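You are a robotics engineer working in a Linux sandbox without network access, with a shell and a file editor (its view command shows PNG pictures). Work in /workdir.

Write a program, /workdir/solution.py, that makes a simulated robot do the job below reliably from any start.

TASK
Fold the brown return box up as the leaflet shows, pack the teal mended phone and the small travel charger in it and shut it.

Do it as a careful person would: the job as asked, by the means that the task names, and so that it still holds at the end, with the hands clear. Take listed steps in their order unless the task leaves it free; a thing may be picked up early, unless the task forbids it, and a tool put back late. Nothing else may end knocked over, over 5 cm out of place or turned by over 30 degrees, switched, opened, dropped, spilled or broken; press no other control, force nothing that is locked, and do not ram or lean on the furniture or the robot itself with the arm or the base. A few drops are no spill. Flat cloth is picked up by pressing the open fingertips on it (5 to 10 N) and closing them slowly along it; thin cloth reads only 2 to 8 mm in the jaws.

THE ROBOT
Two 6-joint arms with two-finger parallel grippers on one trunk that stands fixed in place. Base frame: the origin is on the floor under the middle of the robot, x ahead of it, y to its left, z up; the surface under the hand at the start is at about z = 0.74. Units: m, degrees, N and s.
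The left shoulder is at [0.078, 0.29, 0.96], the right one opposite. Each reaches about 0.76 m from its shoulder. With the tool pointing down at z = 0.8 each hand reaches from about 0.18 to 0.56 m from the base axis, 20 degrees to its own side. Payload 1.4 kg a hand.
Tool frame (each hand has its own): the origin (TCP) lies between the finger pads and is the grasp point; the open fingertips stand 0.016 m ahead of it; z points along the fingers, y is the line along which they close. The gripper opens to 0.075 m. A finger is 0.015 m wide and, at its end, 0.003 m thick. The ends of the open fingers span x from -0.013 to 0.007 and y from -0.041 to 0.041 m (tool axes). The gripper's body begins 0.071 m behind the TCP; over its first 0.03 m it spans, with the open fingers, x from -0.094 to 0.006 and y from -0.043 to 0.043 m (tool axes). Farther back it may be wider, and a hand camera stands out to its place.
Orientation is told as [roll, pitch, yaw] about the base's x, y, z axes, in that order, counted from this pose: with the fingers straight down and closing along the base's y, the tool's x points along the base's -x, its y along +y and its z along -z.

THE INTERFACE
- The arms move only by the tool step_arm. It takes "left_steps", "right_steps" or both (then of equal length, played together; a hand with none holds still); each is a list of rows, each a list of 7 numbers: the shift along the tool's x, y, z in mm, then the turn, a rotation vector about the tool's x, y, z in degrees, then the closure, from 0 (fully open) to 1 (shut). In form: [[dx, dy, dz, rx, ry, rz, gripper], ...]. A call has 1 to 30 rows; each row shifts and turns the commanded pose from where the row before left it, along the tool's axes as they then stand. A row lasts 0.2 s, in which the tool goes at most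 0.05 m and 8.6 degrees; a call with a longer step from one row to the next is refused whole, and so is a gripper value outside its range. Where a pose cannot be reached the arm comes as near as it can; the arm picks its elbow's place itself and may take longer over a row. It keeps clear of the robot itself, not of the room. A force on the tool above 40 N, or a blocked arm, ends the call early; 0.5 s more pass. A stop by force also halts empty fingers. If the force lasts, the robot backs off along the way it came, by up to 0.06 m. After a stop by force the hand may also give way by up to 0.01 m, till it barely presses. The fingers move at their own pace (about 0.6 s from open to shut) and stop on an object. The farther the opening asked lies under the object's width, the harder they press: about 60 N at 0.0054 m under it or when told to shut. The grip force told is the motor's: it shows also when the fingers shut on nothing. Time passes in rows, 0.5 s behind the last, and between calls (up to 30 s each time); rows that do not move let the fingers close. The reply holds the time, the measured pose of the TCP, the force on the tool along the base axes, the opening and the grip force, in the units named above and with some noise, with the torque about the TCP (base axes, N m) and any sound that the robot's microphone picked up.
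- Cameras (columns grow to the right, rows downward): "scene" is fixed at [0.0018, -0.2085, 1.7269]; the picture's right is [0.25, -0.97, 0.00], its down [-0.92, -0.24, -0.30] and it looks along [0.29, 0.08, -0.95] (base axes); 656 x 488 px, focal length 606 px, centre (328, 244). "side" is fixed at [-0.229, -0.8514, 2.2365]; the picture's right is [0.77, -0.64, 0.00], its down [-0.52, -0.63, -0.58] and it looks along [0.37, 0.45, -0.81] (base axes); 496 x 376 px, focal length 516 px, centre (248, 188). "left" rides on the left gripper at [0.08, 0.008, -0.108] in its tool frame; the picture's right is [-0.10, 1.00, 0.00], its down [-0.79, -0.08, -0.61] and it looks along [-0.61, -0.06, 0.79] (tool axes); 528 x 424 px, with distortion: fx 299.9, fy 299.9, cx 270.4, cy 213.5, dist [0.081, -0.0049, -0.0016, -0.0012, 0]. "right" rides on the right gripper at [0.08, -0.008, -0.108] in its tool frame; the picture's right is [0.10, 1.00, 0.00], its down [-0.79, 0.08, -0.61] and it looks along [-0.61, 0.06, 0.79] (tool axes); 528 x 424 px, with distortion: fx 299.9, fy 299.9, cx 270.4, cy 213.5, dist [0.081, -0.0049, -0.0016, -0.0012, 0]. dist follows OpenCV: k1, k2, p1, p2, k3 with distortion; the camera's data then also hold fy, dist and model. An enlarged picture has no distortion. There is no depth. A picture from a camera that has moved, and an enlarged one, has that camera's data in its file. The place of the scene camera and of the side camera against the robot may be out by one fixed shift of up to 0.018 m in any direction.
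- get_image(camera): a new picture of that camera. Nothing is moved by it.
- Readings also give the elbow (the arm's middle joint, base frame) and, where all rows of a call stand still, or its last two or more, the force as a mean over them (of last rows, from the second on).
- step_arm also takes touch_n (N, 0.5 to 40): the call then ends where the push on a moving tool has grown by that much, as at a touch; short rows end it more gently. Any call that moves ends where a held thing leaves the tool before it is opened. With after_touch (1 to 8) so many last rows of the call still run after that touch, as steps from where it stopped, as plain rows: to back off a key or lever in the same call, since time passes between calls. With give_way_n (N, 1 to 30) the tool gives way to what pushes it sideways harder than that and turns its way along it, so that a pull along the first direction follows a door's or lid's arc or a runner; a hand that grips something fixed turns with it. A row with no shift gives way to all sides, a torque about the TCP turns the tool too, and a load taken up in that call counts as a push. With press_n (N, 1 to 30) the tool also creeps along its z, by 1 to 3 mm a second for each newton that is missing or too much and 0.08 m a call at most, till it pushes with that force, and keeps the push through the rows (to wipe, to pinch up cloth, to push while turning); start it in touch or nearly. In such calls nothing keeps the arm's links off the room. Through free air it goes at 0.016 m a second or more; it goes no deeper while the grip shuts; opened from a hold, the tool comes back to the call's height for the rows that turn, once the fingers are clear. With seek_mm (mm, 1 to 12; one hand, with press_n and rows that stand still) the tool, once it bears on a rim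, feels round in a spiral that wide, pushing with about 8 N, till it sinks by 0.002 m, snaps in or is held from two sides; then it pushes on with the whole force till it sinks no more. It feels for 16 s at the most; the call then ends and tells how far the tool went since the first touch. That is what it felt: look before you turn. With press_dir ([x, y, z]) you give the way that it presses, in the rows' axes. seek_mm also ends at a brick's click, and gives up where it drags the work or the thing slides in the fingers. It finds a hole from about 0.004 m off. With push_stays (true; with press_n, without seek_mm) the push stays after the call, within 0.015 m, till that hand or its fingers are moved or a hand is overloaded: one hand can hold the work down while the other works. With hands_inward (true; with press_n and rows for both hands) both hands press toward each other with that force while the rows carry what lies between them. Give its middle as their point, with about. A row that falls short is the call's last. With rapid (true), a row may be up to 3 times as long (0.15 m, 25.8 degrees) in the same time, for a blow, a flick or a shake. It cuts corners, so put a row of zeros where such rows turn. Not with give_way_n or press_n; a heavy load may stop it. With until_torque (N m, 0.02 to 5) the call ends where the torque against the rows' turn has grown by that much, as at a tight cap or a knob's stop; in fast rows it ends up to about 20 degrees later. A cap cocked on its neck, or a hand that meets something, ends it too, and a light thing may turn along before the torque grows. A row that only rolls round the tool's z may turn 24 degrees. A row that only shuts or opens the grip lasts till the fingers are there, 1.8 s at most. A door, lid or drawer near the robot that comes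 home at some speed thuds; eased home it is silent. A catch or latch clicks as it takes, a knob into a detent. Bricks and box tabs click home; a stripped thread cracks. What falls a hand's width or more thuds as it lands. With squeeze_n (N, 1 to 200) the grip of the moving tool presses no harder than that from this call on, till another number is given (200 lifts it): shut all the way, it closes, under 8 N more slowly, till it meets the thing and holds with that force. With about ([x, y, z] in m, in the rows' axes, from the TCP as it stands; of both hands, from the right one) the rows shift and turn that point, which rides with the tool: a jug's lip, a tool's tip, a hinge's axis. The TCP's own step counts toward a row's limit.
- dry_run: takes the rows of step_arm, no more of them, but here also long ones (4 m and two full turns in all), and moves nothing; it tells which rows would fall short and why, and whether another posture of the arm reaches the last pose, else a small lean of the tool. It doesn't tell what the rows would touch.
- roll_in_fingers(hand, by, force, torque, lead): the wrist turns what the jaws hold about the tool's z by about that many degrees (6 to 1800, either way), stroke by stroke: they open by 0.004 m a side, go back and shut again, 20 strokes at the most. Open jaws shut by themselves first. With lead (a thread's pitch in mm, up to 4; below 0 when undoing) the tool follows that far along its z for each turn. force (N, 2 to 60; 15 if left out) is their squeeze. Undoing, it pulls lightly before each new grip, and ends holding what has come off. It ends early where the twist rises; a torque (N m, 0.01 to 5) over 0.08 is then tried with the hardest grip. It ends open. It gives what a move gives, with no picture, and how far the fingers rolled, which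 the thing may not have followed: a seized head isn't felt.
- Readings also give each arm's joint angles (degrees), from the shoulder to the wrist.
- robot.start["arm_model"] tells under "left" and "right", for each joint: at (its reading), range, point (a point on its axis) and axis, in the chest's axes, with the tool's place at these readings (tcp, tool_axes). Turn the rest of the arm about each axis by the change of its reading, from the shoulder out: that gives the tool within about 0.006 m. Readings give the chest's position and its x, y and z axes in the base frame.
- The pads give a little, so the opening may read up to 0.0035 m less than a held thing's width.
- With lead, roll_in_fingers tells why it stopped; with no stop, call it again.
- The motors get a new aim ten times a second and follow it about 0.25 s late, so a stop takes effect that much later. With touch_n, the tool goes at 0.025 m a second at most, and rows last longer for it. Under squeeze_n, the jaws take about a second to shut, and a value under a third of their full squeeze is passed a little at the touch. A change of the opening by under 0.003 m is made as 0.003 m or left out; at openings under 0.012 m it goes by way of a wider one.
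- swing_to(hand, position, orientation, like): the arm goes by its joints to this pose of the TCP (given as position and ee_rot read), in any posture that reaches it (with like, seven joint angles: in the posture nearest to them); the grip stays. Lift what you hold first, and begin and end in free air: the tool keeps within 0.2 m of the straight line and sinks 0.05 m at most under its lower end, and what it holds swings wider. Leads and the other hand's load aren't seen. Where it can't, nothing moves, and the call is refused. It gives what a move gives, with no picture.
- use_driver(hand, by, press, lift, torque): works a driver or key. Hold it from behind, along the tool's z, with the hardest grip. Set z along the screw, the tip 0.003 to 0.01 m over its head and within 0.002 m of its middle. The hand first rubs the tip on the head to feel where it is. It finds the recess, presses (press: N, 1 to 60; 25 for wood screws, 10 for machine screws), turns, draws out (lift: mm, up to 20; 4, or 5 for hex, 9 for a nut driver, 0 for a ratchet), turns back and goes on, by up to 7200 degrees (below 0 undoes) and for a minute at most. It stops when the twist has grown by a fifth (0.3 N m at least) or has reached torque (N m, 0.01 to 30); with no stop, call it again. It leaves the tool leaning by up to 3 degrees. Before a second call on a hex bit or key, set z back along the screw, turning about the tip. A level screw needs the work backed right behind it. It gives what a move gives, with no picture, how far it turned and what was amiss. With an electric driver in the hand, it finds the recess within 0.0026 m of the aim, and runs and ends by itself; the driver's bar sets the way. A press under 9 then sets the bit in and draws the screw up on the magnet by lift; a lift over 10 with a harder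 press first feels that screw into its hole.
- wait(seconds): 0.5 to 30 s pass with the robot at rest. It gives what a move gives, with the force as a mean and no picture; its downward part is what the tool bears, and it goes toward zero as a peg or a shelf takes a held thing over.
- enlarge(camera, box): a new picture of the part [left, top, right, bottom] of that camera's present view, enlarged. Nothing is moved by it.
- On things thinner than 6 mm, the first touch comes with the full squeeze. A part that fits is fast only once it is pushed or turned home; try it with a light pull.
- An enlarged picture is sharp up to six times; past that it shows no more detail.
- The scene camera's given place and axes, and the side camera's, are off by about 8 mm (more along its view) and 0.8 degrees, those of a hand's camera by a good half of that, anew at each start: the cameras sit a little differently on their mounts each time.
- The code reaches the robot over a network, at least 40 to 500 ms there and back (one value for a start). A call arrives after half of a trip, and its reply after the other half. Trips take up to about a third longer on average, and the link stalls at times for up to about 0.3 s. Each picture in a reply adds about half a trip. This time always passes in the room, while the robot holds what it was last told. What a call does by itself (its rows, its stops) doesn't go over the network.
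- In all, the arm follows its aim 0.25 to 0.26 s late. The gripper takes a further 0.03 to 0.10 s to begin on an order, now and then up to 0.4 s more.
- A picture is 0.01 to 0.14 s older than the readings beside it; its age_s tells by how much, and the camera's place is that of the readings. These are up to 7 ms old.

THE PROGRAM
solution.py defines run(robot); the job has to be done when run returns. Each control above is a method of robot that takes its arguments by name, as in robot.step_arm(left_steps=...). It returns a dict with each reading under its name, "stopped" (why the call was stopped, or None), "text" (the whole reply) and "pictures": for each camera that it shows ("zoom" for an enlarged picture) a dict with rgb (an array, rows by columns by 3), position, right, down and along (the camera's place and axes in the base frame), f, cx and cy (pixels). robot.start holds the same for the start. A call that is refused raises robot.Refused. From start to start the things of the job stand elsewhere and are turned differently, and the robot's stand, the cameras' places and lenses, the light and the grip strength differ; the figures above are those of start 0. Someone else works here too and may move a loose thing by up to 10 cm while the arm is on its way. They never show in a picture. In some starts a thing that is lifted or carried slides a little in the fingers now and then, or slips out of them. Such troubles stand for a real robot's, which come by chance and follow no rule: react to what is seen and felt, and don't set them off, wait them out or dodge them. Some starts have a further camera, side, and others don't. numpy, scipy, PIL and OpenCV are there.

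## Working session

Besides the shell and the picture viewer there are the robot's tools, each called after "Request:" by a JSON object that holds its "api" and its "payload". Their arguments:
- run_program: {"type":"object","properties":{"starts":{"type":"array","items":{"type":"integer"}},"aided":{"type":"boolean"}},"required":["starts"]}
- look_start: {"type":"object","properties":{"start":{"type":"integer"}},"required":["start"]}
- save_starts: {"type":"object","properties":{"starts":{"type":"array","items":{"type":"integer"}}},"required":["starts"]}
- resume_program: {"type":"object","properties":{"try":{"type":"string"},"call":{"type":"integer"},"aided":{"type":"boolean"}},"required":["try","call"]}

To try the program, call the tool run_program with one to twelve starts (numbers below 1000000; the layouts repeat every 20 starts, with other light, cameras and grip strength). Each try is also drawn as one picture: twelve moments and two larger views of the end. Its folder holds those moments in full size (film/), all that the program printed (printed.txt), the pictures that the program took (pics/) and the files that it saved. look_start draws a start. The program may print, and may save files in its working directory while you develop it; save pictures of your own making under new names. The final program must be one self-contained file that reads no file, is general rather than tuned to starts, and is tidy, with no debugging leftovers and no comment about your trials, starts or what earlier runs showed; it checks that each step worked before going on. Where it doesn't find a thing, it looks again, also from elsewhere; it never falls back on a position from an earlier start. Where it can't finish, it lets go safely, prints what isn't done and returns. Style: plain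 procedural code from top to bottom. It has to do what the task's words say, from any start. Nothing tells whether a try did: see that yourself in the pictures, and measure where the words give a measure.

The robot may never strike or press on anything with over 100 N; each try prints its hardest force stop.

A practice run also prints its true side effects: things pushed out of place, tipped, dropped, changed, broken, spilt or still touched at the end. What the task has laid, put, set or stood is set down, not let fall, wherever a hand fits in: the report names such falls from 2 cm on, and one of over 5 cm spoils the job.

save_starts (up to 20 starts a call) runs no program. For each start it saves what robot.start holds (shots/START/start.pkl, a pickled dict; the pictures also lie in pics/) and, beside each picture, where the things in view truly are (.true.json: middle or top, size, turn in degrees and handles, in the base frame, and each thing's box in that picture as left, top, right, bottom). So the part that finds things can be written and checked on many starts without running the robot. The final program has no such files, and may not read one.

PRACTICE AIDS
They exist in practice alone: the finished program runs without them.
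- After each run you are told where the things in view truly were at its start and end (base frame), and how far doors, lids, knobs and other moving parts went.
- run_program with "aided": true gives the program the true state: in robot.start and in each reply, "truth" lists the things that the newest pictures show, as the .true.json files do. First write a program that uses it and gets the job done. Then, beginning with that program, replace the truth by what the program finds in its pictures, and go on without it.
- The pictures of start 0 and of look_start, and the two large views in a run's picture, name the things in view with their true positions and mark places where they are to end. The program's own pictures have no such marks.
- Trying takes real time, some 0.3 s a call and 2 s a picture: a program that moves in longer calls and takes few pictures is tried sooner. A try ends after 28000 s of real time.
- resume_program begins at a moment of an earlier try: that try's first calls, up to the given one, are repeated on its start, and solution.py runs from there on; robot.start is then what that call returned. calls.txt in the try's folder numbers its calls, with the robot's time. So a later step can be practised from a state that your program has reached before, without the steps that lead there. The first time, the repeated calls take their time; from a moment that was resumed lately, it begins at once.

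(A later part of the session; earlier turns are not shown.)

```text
truly, at the start (base frame, m): brown return box middle [0.36, 0.168, 0.747], turned -36.0 degrees; teal mended phone middle [0.382, -0.218, 0.754], turned -21.0 degrees; brown return box inside top [0.361, 0.169, 0.749], turned -36.0 degrees; small travel charger middle [0.431, -0.121, 0.757], turned 101.0 degrees; brown return box front wall middle [0.313, 0.102, 0.747], turned to -0.0 degrees (shut 90.0, open 0.0); brown return box wall top middle [0.299, 0.083, 0.747], turned to 0.0 degrees (shut 90.0, open 0.0); brown return box inner wall middle [0.286, 0.065, 0.747], turned to 0.0 degrees (shut 90.0, open 0.0); brown return box left front ear middle [0.23, 0.16, 0.747], turned to 0.0 degrees (shut 90.0, open 0.0); brown return box right front ear middle [0.394, 0.042, 0.747], turned to -0.0 degrees (shut 90.0, open 0.0); brown return box left side middle [0.278, 0.227, 0.747], turned to 0.0 degrees (shut 90.0, open 0.0); brown return box right side middle [0.442, 0.109, 0.747], turned to -0.0 degrees (shut 90.0, open 0.0); brown return box back wall middle [0.407, 0.234, 0.747], turned to 0.0 degrees (shut 90.0, open 0.0); brown return box left back ear middle [0.325, 0.292, 0.747], turned to 0.0 degrees (shut 90.0, open 0.0); brown return box right back ear middle [0.489, 0.174, 0.747], turned to 0.0 degrees (shut 90.0, open 0.0); black work board middle [0.459, -0.1, 0.743], turned -90.0 degrees; brown return box lid middle [0.452, 0.295, 0.747], turned to -0.0 degrees (shut 90.0, open 0.0)
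truly, at the end (base frame, m): brown return box middle [0.34, 0.116, 0.747], turned -6.0 degrees; teal mended phone middle [0.346, 0.14, 0.757], turned -7.0 degrees; brown return box inside top [0.34, 0.118, 0.749], turned -6.0 degrees; small travel charger middle [0.347, 0.092, 0.76], turned -6.0 degrees; brown return box left back ear middle [0.288, 0.181, 0.767], turned to 89.7 degrees (shut 90.0, open 0.0); brown return box back wall middle [0.347, 0.179, 0.767], turned to 87.0 degrees (shut 90.0, open 0.0); brown return box left lid wing middle [0.265, 0.13, 0.77], turned to 92.2 degrees (shut 90.0, open 0.0); brown return box left side middle [0.259, 0.125, 0.767], turned to 90.7 degrees (shut 90.0, open 0.0); brown return box right back ear middle [0.405, 0.168, 0.767], turned to 89.8 degrees (shut 90.0, open 0.0); brown return box lid middle [0.341, 0.123, 0.784], turned to 95.4 degrees (shut 90.0, open 0.0); brown return box right lid wing middle [0.417, 0.113, 0.77], turned to 90.6 degrees (shut 90.0, open 0.0)
truly, parts that move: brown return box front wall turns from 90 (shut) to 0 (open) degrees: -0 at the start, -1.4 to 91.8 on the way, 89.3 at the end; brown return box wall top turns from 90 (shut) to 0 (open) degrees: 0 at the start, -0.2 to 98.3 on the way, 79.1 at the end; brown return box inner wall turns from 90 (shut) to 0 (open) degrees: 0 at the start, 0 to 109.1 on the way, 99.7 at the end; brown return box left front ear turns from 90 (shut) to 0 (open) degrees: 0 at the start, -0.6 to 153.7 on the way, 89.5 at the end; brown return box right front ear turns from 90 (shut) to 0 (open) degrees: -0 at the start, -1.4 to 151.3 on the way, 89.5 at the end; brown return box left side turns from 90 (shut) to 0 (open) degrees: 0 at the start, -1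 to 134 on the way, 90.7 at the end; brown return box right side turns from 90 (shut) to 0 (open) degrees: -0 at the start, -0 to 134.5 on the way, 89.7 at the end; brown return box back wall turns from 90 (shut) to 0 (open) degrees: 0 at the start, -1 to 90.8 on the way, 87 at the end
The box is folded, packed and shut.

start 1024: the program ran to its end; ended at 1192 s after 850 calls; force stops 0; side effects: none; picture: runs/182_start1024/film.png
truly, at the start (base frame, m): brown return box middle [0.497, 0.166, 0.747], turned 90.0 degrees; teal mended phone middle [0.49, -0.159, 0.754], turned -164.0 degrees; brown return box inside top [0.495, 0.166, 0.749], turned 90.0 degrees; small travel charger middle [0.297, -0.114, 0.757], turned -117.0 degrees; brown return box lid middle [0.339, 0.165, 0.747], turned to 0.0 degrees (shut 90.0, open 0.0); brown return box right lid wing middle [0.337, 0.257, 0.747], turned to 0.0 degrees (shut 90.0, open 0.0); brown return box lid flap middle [0.268, 0.165, 0.747], turned to 0.0 degrees (shut 90.0, open 0.0); brown return box back wall middle [0.415, 0.166, 0.747], turned to 0.0 degrees (shut 90.0, open 0.0); brown return box right back ear middle [0.416, 0.267, 0.747], turned to 0.0 degrees (shut 90.0, open 0.0); brown return box left lid wing middle [0.337, 0.074, 0.747], turned to 0.0 degrees (shut 90.0, open 0.0); brown return box left back ear middle [0.417, 0.065, 0.747], turned to 0.0 degrees (shut 90.0, open 0.0); brown return box right side middle [0.496, 0.267, 0.747], turned to -0.0 degrees (shut 90.0, open 0.0); brown return box left side middle [0.497, 0.065, 0.747], turned to -0.0 degrees (shut 90.0, open 0.0); brown return box front wall middle [0.578, 0.166, 0.747], turned to -0.0 degrees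 (shut 90.0, open 0.0); brown return box right front ear middle [0.579, 0.267, 0.747], turned to -0.0 degrees (shut 90.0, open 0.0); brown return box wall top middle [0.601, 0.166, 0.747], turned to 0.0 degrees (shut 90.0, open 0.0)
truly, at the end (base frame, m): brown return box middle [0.344, 0.124, 0.747], turned -7.0 degrees; teal mended phone middle [0.344, 0.145, 0.757], turned 173.0 degrees; brown return box inside top [0.344, 0.126, 0.749], turned -7.0 degrees; small travel charger middle [0.332, 0.102, 0.76], turned 173.0 degrees; brown return box left back ear middle [0.293, 0.189, 0.766], turned to 89.7 degrees (shut 90.0, open 0.0); brown return box back wall middle [0.352, 0.187, 0.767], turned to 87.0 degrees (shut 90.0, open 0.0); brown return box left lid wing middle [0.269, 0.139, 0.769], turned to 92.1 degrees (shut 90.0, open 0.0); brown return box left side middle [0.264, 0.134, 0.767], turned to 91.4 degrees (shut 90.0, open 0.0); brown return box lid middle [0.345, 0.131, 0.784], turned to 95.7 degrees (shut 90.0, open 0.0); brown return box right back ear middle [0.41, 0.175, 0.767], turned to 89.6 degrees (shut 90.0, open 0.0); brown return box left front ear middle [0.28, 0.073, 0.766], turned to 89.5 degrees (shut 90.0, open 0.0); brown return box right lid wing middle [0.421, 0.12, 0.769], turned to 90.3 degrees (shut 90.0, open 0.0)
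truly, parts that move: brown return box lid turns from 90 (shut) to 0 (open) degrees: 0 at the start, -0.8 to 95.7 on the way, 95.7 at the end; brown return box right lid wing turns from 90 (shut) to 0 (open) degrees: 0 at the start, 0 to 172 on the way, 90.3 at the end; brown return box lid flap turns from 90 (shut) to 0 (open) degrees: 0 at the start, -1.3 to 114.3 on the way, 83.7 at the end; brown return box back wall turns from 90 (shut) to 0 (open) degrees: 0 at the start, -0.9 to 90.8 on the way, 87 at the end; brown return box right back ear turns from 90 (shut) to 0 (open) degrees: 0 at the start, -6.3 to 167.6 on the way, 89.6 at the end; brown return box left lid wing turns from 90 (shut) to 0 (open) degrees: 0 at the start, 0 to 172 on the way, 92.1 at the end; brown return box left back ear turns from 90 (shut) to 0 (open) degrees: 0 at the start, -2.8 to 170.4 on the way, 89.7 at the end; brown return box right side turns from 90 (shut) to 0 (open) degrees: -0 at the start, -2.5 to 137.4 on the way, 89.7 at the end
The box is folded, packed and shut.

start 1025: the program ran to its end; ended at 1398 s after 933 calls; force stops 0; side effects: none; picture: runs/182_start1025/film.png
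truly, at the start (base frame, m): brown return box middle [0.48, 0.249, 0.747], turned 134.0 degrees; teal mended phone middle [0.525, -0.034, 0.754], turned 40.0 degrees; brown return box inside top [0.479, 0.248, 0.749], turned 134.0 degrees; small travel charger middle [0.305, -0.094, 0.757], turned -83.0 degrees; brown return box right back ear middle [0.352, 0.265, 0.747], turned to 0.0 degrees (shut 90.0, open 0.0); brown return box right lid wing middle [0.302, 0.203, 0.747], turned to 0.0 degrees (shut 90.0, open 0.0); brown return box right side middle [0.41, 0.321, 0.747], turned to 0.0 degrees (shut 90.0, open 0.0); brown return box back wall middle [0.422, 0.192, 0.747], turned to -0.0 degrees (shut 90.0, open 0.0); brown return box lid middle [0.368, 0.139, 0.747], turned to 0.0 degrees (shut 90.0, open 0.0); brown return box right front ear middle [0.469, 0.379, 0.747], turned to -0.0 degrees (shut 90.0, open 0.0); brown return box lid flap middle [0.317, 0.089, 0.747], turned to 0.0 degrees (shut 90.0, open 0.0); brown return box front wall middle [0.538, 0.306, 0.747], turned to -0.0 degrees (shut 90.0, open 0.0); brown return box left lid wing middle [0.43, 0.072, 0.747], turned to 0.0 degrees (shut 90.0, open 0.0); brown return box left back ear middle [0.494, 0.121, 0.747], turned to 0.0 degrees (shut 90.0, open 0.0); brown return box wall top middle [0.555, 0.322, 0.747], turned to 0.0 degrees (shut 90.0, open 0.0); brown return box left side middle [0.551, 0.177, 0.747], turned to 0.0 degrees (shut 90.0, open 0.0)
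truly, at the end (base frame, m): brown return box middle [0.36, 0.126, 0.747], turned -7.0 degrees; teal mended phone middle [0.363, 0.149, 0.757], turned -7.0 degrees; brown return box inside top [0.36, 0.128, 0.749], turned -7.0 degrees; small travel charger middle [0.35, 0.106, 0.76], turned 172.0 degrees; brown return box left back ear middle [0.308, 0.191, 0.767], turned to 89.3 degrees (shut 90.0, open 0.0); brown return box back wall middle [0.368, 0.188, 0.767], turned to 86.9 degrees (shut 90.0, open 0.0); brown return box left lid wing middle [0.285, 0.14, 0.771], turned to 92.3 degrees (shut 90.0, open 0.0); brown return box left side middle [0.279, 0.136, 0.767], turned to 89.7 degrees (shut 90.0, open 0.0); brown return box lid middle [0.361, 0.133, 0.785], turned to 94.5 degrees (shut 90.0, open 0.0); brown return box right back ear middle [0.426, 0.177, 0.767], turned to 89.4 degrees (shut 90.0, open 0.0); brown return box left front ear middle [0.296, 0.075, 0.767], turned to 89.5 degrees (shut 90.0, open 0.0); brown return box right lid wing middle [0.437, 0.122, 0.771], turned to 89.2 degrees (shut 90.0, open 0.0)
truly, parts that move: brown return box right back ear turns from 90 (shut) to 0 (open) degrees: 0 at the start, -6.3 to 168.9 on the way, 89.4 at the end; brown return box right lid wing turns from 90 (shut) to 0 (open) degrees: 0 at the start, 0 to 169.2 on the way, 89.2 at the end; brown return box right side turns from 90 (shut) to 0 (open) degrees: 0 at the start, -1.3 to 137.3 on the way, 89.7 at the end; brown return box back wall turns from 90 (shut) to 0 (open) degrees: -0 at the start, -0.5 to 90.7 on the way, 86.9 at the end; brown return box lid turns from 90 (shut) to 0 (open) degrees: 0 at the start, -0.3 to 94.5 on the way, 94.5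 at the end; brown return box right front ear turns from 90 (shut) to 0 (open) degrees: -0 at the start, -6.4 to 151.4 on the way, 89.5 at the end; brown return box lid flap turns from 90 (shut) to 0 (open) degrees: 0 at the start, -1.4 to 116.4 on the way, 84.9 at the end; brown return box front wall turns from 90 (shut) to 0 (open) degrees: -0 at the start, -1 to 91.7 on the way, 89.3 at the end
Could not raise the second side this time: stopped in row 8 (right hand): the arm was blocked (hand on something outside); the commanded pose is now the measured one
The box is folded, packed and shut.

start 1026: the program ran to its end; ended at 1520 s after 889 calls; force stops 0; side effects: none; picture: runs/182_start1026/film.png
truly, at the start (base frame, m): brown return box middle [0.405, 0.143, 0.747], turned -92.0 degrees; teal mended phone middle [0.484, -0.181, 0.754], turned -107.0 degrees; brown return box inside top [0.407, 0.143, 0.749], turned -92.0 degrees; small travel charger middle [0.29, -0.237, 0.757], turned 96.0 degrees; brown return box right front ear middle [0.318, 0.046, 0.747], turned to -0.0 degrees (shut 90.0, open 0.0); black work board middle [0.486, -0.125, 0.743], turned -88.0 degrees; brown return box left front ear middle [0.327, 0.247, 0.747], turned to -0.0 degrees (shut 90.0, open 0.0); brown return box right side middle [0.401, 0.042, 0.747], turned to 0.0 degrees (shut 90.0, open 0.0); brown return box left side middle [0.409, 0.244, 0.747], turned to -0.0 degrees (shut 90.0, open 0.0); brown return box right back ear middle [0.481, 0.039, 0.747], turned to 0.0 degrees (shut 90.0, open 0.0); brown return box wall top middle [0.301, 0.147, 0.747], turned to 0.0 degrees (shut 90.0, open 0.0); brown return box front wall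 middle [0.324, 0.146, 0.747], turned to -0.0 degrees (shut 90.0, open 0.0); brown return box inner wall middle [0.278, 0.148, 0.747], turned to 0.0 degrees (shut 90.0, open 0.0); brown return box left back ear middle [0.489, 0.241, 0.747], turned to 0.0 degrees (shut 90.0, open 0.0); leaflet middle [0.65, -0.263, 0.879], turned -88.0 degrees; brown return box right lid wing middle [0.561, 0.046, 0.747], turned to 0.0 degrees (shut 90.0, open 0.0)
truly, at the end (base frame, m): brown return box middle [0.346, 0.119, 0.747], turned -8.0 degrees; teal mended phone middle [0.35, 0.143, 0.757], turned 172.0 degrees; brown return box inside top [0.346, 0.121, 0.749], turned -8.0 degrees; small travel charger middle [0.351, 0.092, 0.76], turned -8.0 degrees; brown return box left back ear middle [0.296, 0.185, 0.767], turned to 90.4 degrees (shut 90.0, open 0.0); brown return box back wall middle [0.355, 0.181, 0.767], turned to 87.1 degrees (shut 90.0, open 0.0); brown return box left lid wing middle [0.272, 0.135, 0.77], turned to 94.3 degrees (shut 90.0, open 0.0); brown return box left side middle [0.265, 0.131, 0.767], turned to 89.7 degrees (shut 90.0, open 0.0); brown return box lid middle [0.347, 0.126, 0.784], turned to 95.4 degrees (shut 90.0, open 0.0); brown return box right back ear middle [0.413, 0.168, 0.767], turned to 90.5 degrees (shut 90.0, open 0.0); brown return box left front ear middle [0.281, 0.07, 0.767], turned to 89.5 degrees (shut 90.0, open 0.0)
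truly, parts that move: brown return box right front ear turns from 90 (shut) to 0 (open) degrees: -0 at the start, -5.8 to 150.4 on the way, 89.5 at the end; brown return box left front ear turns from 90 (shut) to 0 (open) degrees: -0 at the start, -1.2 to 147.9 on the way, 89.5 at the end; brown return box right side turns from 90 (shut) to 0 (open) degrees: 0 at the start, 0 to 137.5 on the way, 89.7 at the end; brown return box left side turns from 90 (shut) to 0 (open) degrees: -0 at the start, -1.4 to 134.5 on the way, 89.7 at the end; brown return box right back ear turns from 90 (shut) to 0 (open) degrees: 0 at the start, -5.8 to 167.8 on the way, 90.5 at the end; brown return box wall top turns from 90 (shut) to 0 (open) degrees: 0 at the start, -0.2 to 98.1 on the way, 79.5 at the end; brown return box front wall turns from 90 (shut) to 0 (open) degrees: -0 at the start, -1.2 to 91.7 on the way, 89.3 at the end; brown return box inner wall turns from 90 (shut) to 0 (open) degrees: 0 at the start, 0 to 108.6 on the way, 99.3 at the end
Could not pack the phone this time: stopped in row 6 (right hand): the held thing left the tool; the commanded pose is now the measured one
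The box is folded, packed and shut.

start 1027: the program ran to its end; ended at 1477 s after 873 calls; force stops 0; side effects: none; picture: runs/182_start1027/film.png
truly, at the start (base frame, m): brown return box middle [0.507, 0.18, 0.747], turned 7.0 degrees; teal mended phone middle [0.541, -0.161, 0.754], turned 64.0 degrees; brown return box inside top [0.507, 0.182, 0.749], turned 7.0 degrees; small travel charger middle [0.411, -0.082, 0.757], turned 56.0 degrees; brown return box left lid wing middle [0.397, 0.327, 0.747], turned to 0.0 degrees (shut 90.0, open 0.0); brown return box lid flap middle [0.479, 0.407, 0.747], turned to -0.0 degrees (shut 90.0, open 0.0); brown return box left back ear middle [0.397, 0.247, 0.747], turned to 0.0 degrees (shut 90.0, open 0.0); brown return box lid middle [0.488, 0.336, 0.747], turned to -0.0 degrees (shut 90.0, open 0.0); brown return box back wall middle [0.497, 0.261, 0.747], turned to 0.0 degrees (shut 90.0, open 0.0); brown return box right lid wing middle [0.578, 0.35, 0.747], turned to 0.0 degrees (shut 90.0, open 0.0); brown return box left side middle [0.407, 0.168, 0.747], turned to -0.0 degrees (shut 90.0, open 0.0)
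truly, at the end (base frame, m): brown return box middle [0.412, 0.125, 0.747], turned -6.0 degrees; teal mended phone middle [0.419, 0.146, 0.757], turned -7.0 degrees; brown return box inside top [0.412, 0.127, 0.749], turned -6.0 degrees; small travel charger middle [0.42, 0.098, 0.76], turned -7.0 degrees; brown return box left back ear middle [0.359, 0.189, 0.767], turned to 89.4 degrees (shut 90.0, open 0.0); brown return box left lid wing middle [0.337, 0.138, 0.77], turned to 93.3 degrees (shut 90.0, open 0.0); brown return box back wall middle [0.419, 0.187, 0.767], turned to 87.0 degrees (shut 90.0, open 0.0); brown return box left side middle [0.331, 0.134, 0.767], turned to 89.7 degrees (shut 90.0, open 0.0); brown return box lid middle [0.413, 0.132, 0.784], turned to 95.2 degrees (shut 90.0, open 0.0); brown return box right back ear middle [0.477, 0.177, 0.766], turned to 90.1 degrees (shut 90.0, open 0.0)
truly, parts that move: brown return box left lid wing turns from 90 (shut) to 0 (open) degrees: 0 at the start, 0 to 172 on the way, 93.3 at the end; brown return box lid flap turns from 90 (shut) to 0 (open) degrees: -0 at the start, -1.1 to 116.3 on the way, 84.3 at the end; brown return box left back ear turns from 90 (shut) to 0 (open) degrees: 0 at the start, -0.1 to 170.1 on the way, 89.4 at the end; brown return box lid turns from 90 (shut) to 0 (open) degrees: -0 at the start, -0.8 to 95.2 on the way, 95.2 at the end; brown return box back wall turns from 90 (shut) to 0 (open) degrees: 0 at the start, -0.3 to 90.9 on the way, 87 at the end; brown return box right lid wing turns from 90 (shut) to 0 (open) degrees: 0 at the start, 0 to 168.3 on the way, 89.6 at the end; brown return box left side turns from 90 (shut) to 0 (open) degrees: -0 at the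 start, -0 to 133 on the way, 89.7 at the end; brown return box left front ear turns from 90 (shut) to 0 (open) degrees: -0 at the start, -0.1 to 150.4 on the way, 89.5 at the end
The box is folded, packed and shut.

start 1028: the program ran to its end; ended at 1258 s after 893 calls; force stops 0; side effects: none; picture: runs/182_start1028/film.png
truly, at the start (base frame, m): brown return box middle [0.536, 0.14, 0.747], turned 144.0 degrees; teal mended phone middle [0.603, -0.223, 0.754], turned 87.0 degrees; brown return box inside top [0.535, 0.139, 0.749], turned 144.0 degrees; small travel charger middle [0.392, -0.221, 0.757], turned -114.0 degrees; brown return box right front ear middle [0.502, 0.266, 0.747], turned to -0.0 degrees (shut 90.0, open 0.0); brown return box right side middle [0.454, 0.2, 0.747], turned to 0.0 degrees (shut 90.0, open 0.0); brown return box right back ear middle [0.407, 0.134, 0.747], turned to 0.0 degrees (shut 90.0, open 0.0); brown return box wall top middle [0.597, 0.225, 0.747], turned to -0.0 degrees (shut 90.0, open 0.0); brown return box front wall middle [0.583, 0.206, 0.747], turned to -0.0 degrees (shut 90.0, open 0.0); brown return box inner wall middle [0.61, 0.243, 0.747], turned to -0.0 degrees (shut 90.0, open 0.0); brown return box right lid wing middle [0.368, 0.065, 0.747], turned to 0.0 degrees (shut 90.0, open 0.0)
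truly, at the end (base frame, m): brown return box middle [0.375, 0.122, 0.747], turned -7.0 degrees; teal mended phone middle [0.38, 0.147, 0.757], turned -8.0 degrees; brown return box inside top [0.375, 0.124, 0.749], turned -7.0 degrees; brown return box left back ear middle [0.324, 0.187, 0.767], turned to 89.7 degrees (shut 90.0, open 0.0); brown return box back wall middle [0.383, 0.184, 0.767], turned to 87.0 degrees (shut 90.0, open 0.0); brown return box left lid wing middle [0.299, 0.137, 0.769], turned to 90.1 degrees (shut 90.0, open 0.0); brown return box left side middle [0.294, 0.132, 0.767], turned to 89.7 degrees (shut 90.0, open 0.0); brown return box lid middle [0.376, 0.129, 0.784], turned to 95.7 degrees (shut 90.0, open 0.0); brown return box right back ear middle [0.441, 0.172, 0.767], turned to 89.9 degrees (shut 90.0, open 0.0)
truly, parts that move: brown return box right front ear turns from 90 (shut) to 0 (open) degrees: -0 at the start, -8.1 to 148.6 on the way, 89.5 at the end; brown return box right side turns from 90 (shut) to 0 (open) degrees: 0 at the start, -2.2 to 138 on the way, 90.8 at the end; brown return box right back ear turns from 90 (shut) to 0 (open) degrees: 0 at the start, -8 to 169.3 on the way, 89.9 at the end; brown return box wall top turns from 90 (shut) to 0 (open) degrees: -0 at the start, -0.2 to 98 on the way, 78.2 at the end; brown return box front wall turns from 90 (shut) to 0 (open) degrees: -0 at the start, -1.1 to 91.7 on the way, 89.4 at the end; brown return box inner wall turns from 90 (shut) to 0 (open) degrees: -0 at the start, -0 to 109 on the way, 100.6 at the end; brown return box right lid wing turns from 90 (shut) to 0 (open) degrees: 0 at the start, 0 to 172 on the way, 90.7 at the end; brown return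 box back wall turns from 90 (shut) to 0 (open) degrees: -0 at the start, -1.4 to 90.8 on the way, 87 at the end
The box is folded, packed and shut.

start 1029: the program ran to its end; ended at 1461 s after 861 calls; force stops 0; side effects: none; picture: runs/182_start1029/film.png
truly, at the start (base frame, m): brown return box middle [0.395, 0.147, 0.747], turned -123.0 degrees; teal mended phone middle [0.455, -0.27, 0.754], turned 83.0 degrees; brown return box inside top [0.397, 0.146, 0.749], turned -123.0 degrees; small travel charger middle [0.359, -0.23, 0.757], turned 32.0 degrees; brown return box right front ear middle [0.271, 0.108, 0.747], turned to -0.0 degrees (shut 90.0, open 0.0); brown return box right side middle [0.339, 0.063, 0.747], turned to 0.0 degrees (shut 90.0, open 0.0); brown return box front wall middle [0.327, 0.192, 0.747], turned to -0.0 degrees (shut 90.0, open 0.0); brown return box wall top middle [0.308, 0.205, 0.747], turned to 0.0 degrees (shut 90.0, open 0.0); brown return box inner wall middle [0.289, 0.217, 0.747], turned to 0.0 degrees (shut 90.0, open 0.0); brown return box right back ear middle [0.407, 0.019, 0.747], turned to 0.0 degrees (shut 90.0, open 0.0); brown return box back wall middle [0.463, 0.103, 0.747], turned to -0.0 degrees (shut 90.0, open 0.0); brown return box left front ear middle [0.382, 0.277, 0.747], turned to -0.0 degrees (shut 90.0, open 0.0); brown return box left side middle [0.451, 0.232, 0.747], turned to -0.0 degrees (shut 90.0, open 0.0); brown return box right lid wing middle [0.478, -0.017, 0.747], turned to 0.0 degrees (shut 90.0, open 0.0); brown return box lid middle [0.526, 0.061, 0.747], turned to -0.0 degrees (shut 90.0, open 0.0); brown return box left back ear middle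 [0.518, 0.187, 0.747], turned to 0.0 degrees (shut 90.0, open 0.0)
truly, at the end (base frame, m): brown return box middle [0.339, 0.121, 0.747], turned -7.0 degrees; teal mended phone middle [0.343, 0.141, 0.757], turned 176.0 degrees; brown return box inside top [0.34, 0.123, 0.749], turned -7.0 degrees; small travel charger middle [0.346, 0.098, 0.76], turned -7.0 degrees; brown return box left back ear middle [0.288, 0.186, 0.767], turned to 90.6 degrees (shut 90.0, open 0.0); brown return box back wall middle [0.347, 0.183, 0.767], turned to 87.1 degrees (shut 90.0, open 0.0); brown return box left lid wing middle [0.264, 0.136, 0.77], turned to 91.9 degrees (shut 90.0, open 0.0); brown return box left side middle [0.259, 0.132, 0.767], turned to 89.7 degrees (shut 90.0, open 0.0); brown return box lid middle [0.34, 0.128, 0.784], turned to 95.4 degrees (shut 90.0, open 0.0); brown return box right back ear middle [0.406, 0.171, 0.767], turned to 90.8 degrees (shut 90.0, open 0.0); brown return box left front ear middle [0.275, 0.071, 0.767], turned to 89.5 degrees (shut 90.0, open 0.0); brown return box right lid wing middle [0.415, 0.117, 0.77], turned to 95.0 degrees (shut 90.0, open 0.0)
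truly, parts that move: brown return box right front ear turns from 90 (shut) to 0 (open) degrees: -0 at the start, -4 to 149.6 on the way, 89.5 at the end; brown return box right side turns from 90 (shut) to 0 (open) degrees: 0 at the start, 0 to 136.5 on the way, 89.7 at the end; brown return box front wall turns from 90 (shut) to 0 (open) degrees: -0 at the start, -0.7 to 91.6 on the way, 89.3 at the end; brown return box wall top turns from 90 (shut) to 0 (open) degrees: 0 at the start, -0.2 to 98.2 on the way, 80.1 at the end; brown return box inner wall turns from 90 (shut) to 0 (open) degrees: 0 at the start, 0 to 108.6 on the way, 98.7 at the end; brown return box right back ear turns from 90 (shut) to 0 (open) degrees: 0 at the start, -4 to 168.9 on the way, 90.8 at the end; brown return box back wall turns from 90 (shut) to 0 (open) degrees: -0 at the start, -1.2 to 90.9 on the way, 87.1 at the end; brown return box left front ear turns from 90 (shut) to 0 (open) degrees: -0 at the start, -5 to 148.2 on the way, 89.5 at the end
The box is folded, packed and shut.

start 1030: the program ran to its end; ended at 1457 s after 928 calls; force stops 0; side effects: none; picture: runs/182_start1030/film.png
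truly, at the start (base frame, m): brown return box middle [0.372, 0.291, 0.747], turned -90.0 degrees; teal mended phone middle [0.463, -0.084, 0.754], turned -86.0 degrees; brown return box inside top [0.374, 0.291, 0.749], turned -90.0 degrees; small travel charger middle [0.351, -0.008, 0.757], turned 76.0 degrees; brown return box front wall middle [0.291, 0.291, 0.747], turned to -0.0 degrees (shut 90.0, open 0.0); brown return box wall top middle [0.268, 0.291, 0.747], turned to 0.0 degrees (shut 90.0, open 0.0); brown return box inner wall middle [0.245, 0.29, 0.747], turned to 0.0 degrees (shut 90.0, open 0.0); brown return box right front ear middle [0.29, 0.19, 0.747], turned to -0.0 degrees (shut 90.0, open 0.0); brown return box right side middle [0.372, 0.19, 0.747], turned to 0.0 degrees (shut 90.0, open 0.0); brown return box left front ear middle [0.289, 0.391, 0.747], turned to -0.0 degrees (shut 90.0, open 0.0); brown return box left side middle [0.372, 0.392, 0.747], turned to -0.0 degrees (shut 90.0, open 0.0); brown return box back wall middle [0.453, 0.291, 0.747], turned to 0.0 degrees (shut 90.0, open 0.0); brown return box right back ear middle [0.453, 0.19, 0.747], turned to 0.0 degrees (shut 90.0, open 0.0); brown return box left back ear middle [0.452, 0.392, 0.747], turned to 0.0 degrees (shut 90.0, open 0.0); brown return box lid middle [0.529, 0.291, 0.747], turned to 0.0 degrees (shut 90.0, open 0.0); brown return box right lid wing middle [0.532, 0.2, 0.747], turned to 0.0 degrees (shut 90.0, open 0.0)
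truly, at the end (base frame, m): brown return box middle [0.34, 0.146, 0.747], turned -6.0 degrees; teal mended phone middle [0.347, 0.175, 0.757], turned 173.0 degrees; brown return box inside top [0.34, 0.148, 0.749], turned -6.0 degrees; small travel charger middle [0.346, 0.12, 0.76], turned -4.0 degrees; brown return box left back ear middle [0.287, 0.211, 0.767], turned to 89.3 degrees (shut 90.0, open 0.0); brown return box back wall middle [0.347, 0.208, 0.767], turned to 86.9 degrees (shut 90.0, open 0.0); brown return box left lid wing middle [0.264, 0.16, 0.771], turned to 92.7 degrees (shut 90.0, open 0.0); brown return box left side middle [0.259, 0.155, 0.767], turned to 89.7 degrees (shut 90.0, open 0.0); brown return box lid middle [0.34, 0.153, 0.785], turned to 94.6 degrees (shut 90.0, open 0.0); brown return box right back ear middle [0.405, 0.197, 0.767], turned to 89.5 degrees (shut 90.0, open 0.0); brown return box left front ear middle [0.276, 0.094, 0.767], turned to 89.5 degrees (shut 90.0, open 0.0); brown return box right lid wing middle [0.416, 0.142, 0.771], turned to 91.4 degrees (shut 90.0, open 0.0); brown return box wall top middle [0.333, 0.088, 0.787], turned to 80.8 degrees (shut 90.0, open 0.0); brown return box lid flap middle [0.334, 0.096, 0.768], turned to 84.8 degrees (shut 90.0, open 0.0); brown return box right side middle [0.421, 0.137, 0.767], turned to 89.7 degrees (shut 90.0, open 0.0); brown return box inner wall middle [0.333, 0.092, 0.768], turned to 98.1 degrees (shut 90.0, open 0.0)
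truly, parts that move: brown return box front wall turns from 90 (shut) to 0 (open) degrees: -0 at the start, -1 to 91.7 on the way, 89.3 at the end; brown return box wall top turns from 90 (shut) to 0 (open) degrees: 0 at the start, -0.2 to 98.2 on the way, 80.8 at the end; brown return box inner wall turns from 90 (shut) to 0 (open) degrees: 0 at the start, 0 to 109.6 on the way, 98.1 at the end; brown return box right front ear turns from 90 (shut) to 0 (open) degrees: -0 at the start, -3.6 to 151 on the way, 89.5 at the end; brown return box right side turns from 90 (shut) to 0 (open) degrees: 0 at the start, 0 to 136.3 on the way, 89.7 at the end; brown return box left front ear turns from 90 (shut) to 0 (open) degrees: -0 at the start, -3.7 to 148.4 on the way, 89.5 at the end; brown return box left side turns from 90 (shut) to 0 (open) degrees: -0 at the start, -0.6 to 136.2 on the way, 89.7 at the end; brown return box back wall turns from 90 (shut) to 0 (open) degrees: 0 at the start, -0.2 to 90.8 on the way, 86.9 at the end
The box is folded, packed and shut.

start 1038: the program ran to its end; ended at 1322 s after 707 calls; force stops 0; side effects: none; picture: runs/182_start1038/film.png
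truly, at the start (base frame, m): brown return box middle [0.426, 0.084, 0.747], turned -26.0 degrees; teal mended phone middle [0.462, -0.308, 0.754], turned -12.0 degrees; brown return box inside top [0.426, 0.086, 0.749], turned -26.0 degrees; small travel charger middle [0.44, -0.213, 0.757], turned -26.0 degrees; brown return box left lid wing middle [0.413, 0.267, 0.747], turned to 0.0 degrees (shut 90.0, open 0.0); brown return box left back ear middle [0.37, 0.2, 0.747], turned to 0.0 degrees (shut 90.0, open 0.0); brown return box lid flap middle [0.525, 0.29, 0.747], turned to -0.0 degrees (shut 90.0, open 0.0); brown return box lid middle [0.494, 0.226, 0.747], turned to -0.0 degrees (shut 90.0, open 0.0); brown return box left side middle [0.335, 0.128, 0.747], turned to 0.0 degrees (shut 90.0, open 0.0); brown return box back wall middle [0.461, 0.157, 0.747], turned to 0.0 degrees (shut 90.0, open 0.0)
truly, at the end (base frame, m): brown return box middle [0.477, 0.038, 0.786], turned 91.0 degrees; teal mended phone middle [0.462, -0.307, 0.754], turned -12.0 degrees; brown return box inside top [0.474, 0.038, 0.786], turned 91.0 degrees; small travel charger middle [0.44, -0.212, 0.757], turned -26.0 degrees; brown return box right lid wing middle [0.329, 0.111, 0.762], turned to 94.3 degrees (shut 90.0, open 0.0)
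truly, parts that move: brown return box left lid wing turns from 90 (shut) to 0 (open) degrees: 0 at the start, 0 to 172 on the way, 92.9 at the end; brown return box left back ear turns from 90 (shut) to 0 (open) degrees: 0 at the start, -3.5 to 168.1 on the way, 93.5 at the end; brown return box lid flap turns from 90 (shut) to 0 (open) degrees: -0 at the start, -0 to 109.7 on the way, 63.9 at the end; brown return box lid turns from 90 (shut) to 0 (open) degrees: -0 at the start, -0.8 to 13.6 on the way, -0 at the end; brown return box left side turns from 90 (shut) to 0 (open) degrees: 0 at the start, -3.5 to 135.9 on the way, 88.4 at the end; brown return box back wall turns from 90 (shut) to 0 (open) degrees: 0 at the start, -1.4 to 90.8 on the way, 39.2 at the end; brown return box left front ear turns from 90 (shut) to 0 (open) degrees: 0 at the start, -3.5 to 147.9 on the way, 89.5 at the end; brown return box front wall turns from 90 (shut) to 0 (open) degrees: -0 at the start, -0.9 to 91.7 on the way, 89.3 at the end
Could not fold the right wing this time: the right hand cannot reach its work
Stopped: the box is not to be made out. Not done: fold the right wing, pack the phone, pack the charger, shut the lid.
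```

```bash
cd /workdir; ls runs/182_start1038/pics/*.png | sed 's/.*\///' | tr '\n' ' ' | cut -c380-; tail -60 runs/182_start1038/calls.txt | tr '\n' ';' | cut -c1-1500; sed -n 1,22p src/g_lid.py; sed -n 56,161p src/g_lid.py
```

```text
oom.png 206_zoom.png 230_zoom.png 342_zoom.png 343_zoom.png 344_zoom.png 345_zoom.png 346_zoom.png 366_zoom.png 456_zoom.png 476_zoom.png 518_zoom.png 588_zoom.png 611_zoom.png 683_zoom.png 752_zoom.png 753_zoom.png 754_zoom.png 758_left.png 762_zoom.png 763_zoom.png 766_right.png 
648 1212.1 s step_arm;649 1213.4 s step_arm;650 1214.9 s step_arm;651 1216.2 s step_arm;652 1217.7 s step_arm;653 1219.2 s step_arm;654 1220.6 s step_arm;655 1223.0 s step_arm;656 1225.5 s step_arm;657 1227.3 s step_arm;658 1227.8 s dry_run;659 1229.5 s step_arm;660 1230.8 s step_arm;661 1232.4 s step_arm;662 1233.8 s step_arm;663 1235.4 s step_arm;664 1236.8 s step_arm;665 1238.1 s step_arm;666 1239.5 s step_arm;667 1240.8 s step_arm;668 1242.2 s step_arm;669 1243.6 s step_arm;670 1245.0 s step_arm;671 1246.3 s step_arm;672 1247.7 s step_arm;673 1249.1 s step_arm;674 1250.5 s step_arm;675 1251.8 s step_arm;676 1253.2 s step_arm;677 1254.6 s step_arm;678 1255.9 s step_arm;679 1257.3 s step_arm;680 1260.3 s step_arm;681 1262.1 s step_arm;682 1263.8 s step_arm;683 1265.3 s step_arm;684 1268.8 s step_arm;685 1270.3 s step_arm;686 1274.8 s step_arm;687 1275.9 s swing_to;688 1277.8 s step_arm;689 1281.0 s step_arm;690 1282.1 s swing_to;691 1282.6 s enlarge;692 1285.4 s enlarge;693 1288.8 s enlarge;694 1292.7 s step_arm;695 1294.0 s step_arm;696 1294.5 s get_image;697 1296.0 s step_arm;698 1299.6 s step_arm;699 1300.7 s swing_to;700 1304.5 s enlarge;701 1308.6 s enlarge;702 1312.8 s step_arm;703 1314.2 s step_arm;704 1314.8 s get_image;705 1316.1 s step_arm;706 1320.3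 s step_arm;707 1321.5 s swing_to;


def tray_lifted(angle):
    """The move that turns the tray up about the back crease."""
    return crease("back") @ frame(ry(angle * DEG)) @ inv(crease("back"))


def take_front(height, lift=0):
    """Take the finished front wall between the right hand's fingers, in a way that lets them lift it by this angle."""
    holds = (S["box"] @ frame(leaning(180, aside, 180), (along, -0.0581, height)) for along in (0, 0.03, -0.03) for aside in (15, 25, 35, 0))
    hold, _ = best_of("right", ([hold, tray_lifted(lift) @ hold] for hold in holds), 10)
    come_to("right", hold, closure(0.026))
    set_grip("right", 1.0, rows=5, squeeze_n=30)
    return hold


def release_front():
    ease_off("right", [tip("right")] * 2)
    set_grip("right", closure(0.022), squeeze_n=200)
    withdraw("right")



def crease_flat(name, folder, pin_at, along, turns, peak):
    """Rock the box onto its lid, so that a wing or the flap comes down on one hand's fingertips, and fold that flat.
    The other hand pins the lid at a distance from the back crease."""
    pinner, sense = other(folder), -SIDES[folder]
    H = crease(name, angles={**S["angles"], "back": 0, "lid": 0})
    along *= np.sign(H[:3, 1] @ S["box"][:3, 1])
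    out = heading(H[:3, 0])

    def plan(R):
        under = touching(R, carry(H, (0.011, along, -CARD / 2)), -UP)
        return [shifted(drawn_back(under, 0.03), H[:3, 0] * 0.01), under] + panel_way(H, R, 0.0315, peak, 22, along)[0]

    start, under, *_ = best_of(folder, (plan(leaning(out + off, 50, out + off + sense * camera)) for off in turns for camera in (95, 80, 65)), 3)
    come_to(folder, start, 1.0, 0.14, 0.004)
    go(folder, under, pace=0.012, within=0.0015)

    def rocking(R):
        panels = [crease("back") @ frame(ry(-angle * DEG)) for angle in np.linspace(S["angles"]["back"] + 14, 0, 16)]
        return [touching(R, carry(P, (pin_at, 0, CARD / 2)), -P[:3, 2]) for P in panels]

    rock = best_of(pinner, map(rocking, leans_of(pinner, out + 180, (31, 36))), 3)
    come_to(pinner, rock[0], 1.0, 0.14)
    forces = np.r_[np.zeros(len(rock) - 3), np.linspace(1, 20, 8)]
    try:
        press_on(pinner, rock + rock[-1:] * 5, [(-UP * f + H[:3, 0] * min(f, 2), None) for f in forces])
        peek("rocked", folder, pinner)  # dev
        slid = H[:3, 0] * 0.002 - UP * 0.0015 * (name != "flap")
        expect({}, ("back", "lid"), (name,))
        fold_panel(folder, name, shifted(H, slid), under[:3, :3], 0.0315, peak, along)
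        unpin(pinner)
        follow(pinner, rock[-5::-1])
        for hand in (pinner, folder):
            withdraw(hand)
    finally:
        clear_hands()
        rock_back()


def rock_back():
    """The box may stay on its lid: nudge the tray's front down. A box that lies level is not touched."""
    hinge = S["box"] @ frame(p=(0, 0.0616, 0))
    way = [carry(hinge @ frame(rx(-tilt * DEG)), (0, -0.126, 0.016)) for tilt in np.linspace(58, 24, 9)]
    way += [way[-1] - S["box"][:3, 1] * out for out in (0.008, 0.016, 0.024, 0.032)]
    hand = "right" if S["box"][1, 3] < 0.05 or abs(yaw_of(S["box"])) < 45 * DEG else "left"
    home = heading(ARM_FOOT[hand] - way[-1])
    poses = best_of(hand, ([frame(leaning(home, tilt, home), point) for point in way] for tilt in (0, 10, 20, 30)))
    come_to(hand, poses[0], 1.0, 0.16, 0.004)
    peek("rock1", hand)  # dev
    follow(hand, poses[1:], rest=1)
    peek("rock2", hand)  # dev
    withdraw(hand)


def on_corner(back, lid, lean, width, depth):
    """The left hand's pose astride the lid's front corner, with its rear fingertip this far down the lid's outer face."""
    P = placed("lid", angles={"back": back, "lid": lid})
    rear = heading(S["box"][:3, 1])
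    R = leaning(rear, lean, rear + 90) @ ry(-np.interp(lean, (-30, 50), (22, 10)) * DEG)
    return frame(R, carry(P, (0.01, 0.215 - depth, -CARD / 2 - 0.0005)) - R[:, 1] * np.sign(R[:, 1] @ S["box"][:3, 1]) * width / 2)


def lid_way(keys, counts):
    """Each key holds the back wall's and the lid's crease angles, the hand's lean, its opening and depth (mm), and its push."""
    rows = np.vstack([keys[:1]] + [np.linspace(a, b, n + 1)[1:] for a, b, n in zip(keys, keys[1:], counts)])
    return ([on_corner(*row[:3], *row[3:5] / 1000) for row in rows], [(in_section(row[5:]), None) for row in rows],
            [closure(row[3] / 1000) for row in rows])


def lid_station():
    return station(-6 - yaw_of(S["edge"]) / DEG, 0.35, 0.05, np.clip(S["edge"][1, 3] - 0.11, 0.07, 0.215))


def lead_lid(keys, counts, extra):
    poses, pushes, grips = lid_way(keys, counts)
    return track("left", poses[1:], pushes[1:], grips=grips[1:], most=4, extra=extra)


def shut_lid():
    """Stand the lid upright, span it and its flap with the fingers so that the flap is bent well in, and swing it down like that."""
    upright, low = (89, 15, 45, 36, 21, -1.5, -2), (84, 70, -1, 45, 50, 0, -3)
    take_front(0.026)
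    poses, pushes, grips = lid_way([(30, 3, 52, 50, 12, 0, 0), (42, 5, 52, 50, 12, 0, 0), (70, 8, 52, 49, 12, -1.3, 0.5),
                                    (84, 10, 52, 47, 12, -2, -0.5), upright], (3, 7, 4, 3))
    come_to("left", drawn_back(poses[0], 0.03), closure(0.05), 0.16)
    expect({"back": 88, "lid": 92, "flap": 86}, ("back", "lid"))
    extra = track("left", poses, pushes, grips=grips, most=3)
    release_front()
    extra = lead_lid([upright, (88, 22, 45, 55, 50, -1.5, -3), (86, 26, 41, 45, 50, -0.5, -4), (84, 49, 20, 45, 50, 0, -3), low],
                     (9, 6, 6, 6), extra)
    for width in (45, 40, 35):
        tucked = (85, 84, -15, width, 50, 0, -3)
        extra = lead_lid([low, (84, 74, -5, width, 50, 0, -3), tucked], (3, 6), extra)
        print("z", round((tip("left") - S["left"]["goal"])[2, 3] * 1000), end=" ")  # dev
        if (tip("left") - S["left"]["goal"])[2, 3] < 0.006:
            break
        extra = lead_lid([tucked, low], (6,), np.zeros(6))
    else:
        raise GiveUp("the flap does not go in")
    lead_lid([tucked, (87, 85, -5, 52, 48, -0.5, -4), (89, 88, 12, 52, 46, -0.5, -6), (90, 90, 15, 52, 44, -1, -10),
              (90, 90, 15, 52, 44, -1, -14)], (3, 3, 3, 3), extra)
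    T = tip("left")
    ease_off("left", [shifted(T, UP * z) for z in (0.001, 0.001, 0.002, 0.003)])
    go("left", shifted(T, UP * 0.03), pace=0.006)
    peek("let go", "left")  # dev
    withdraw("left")
```

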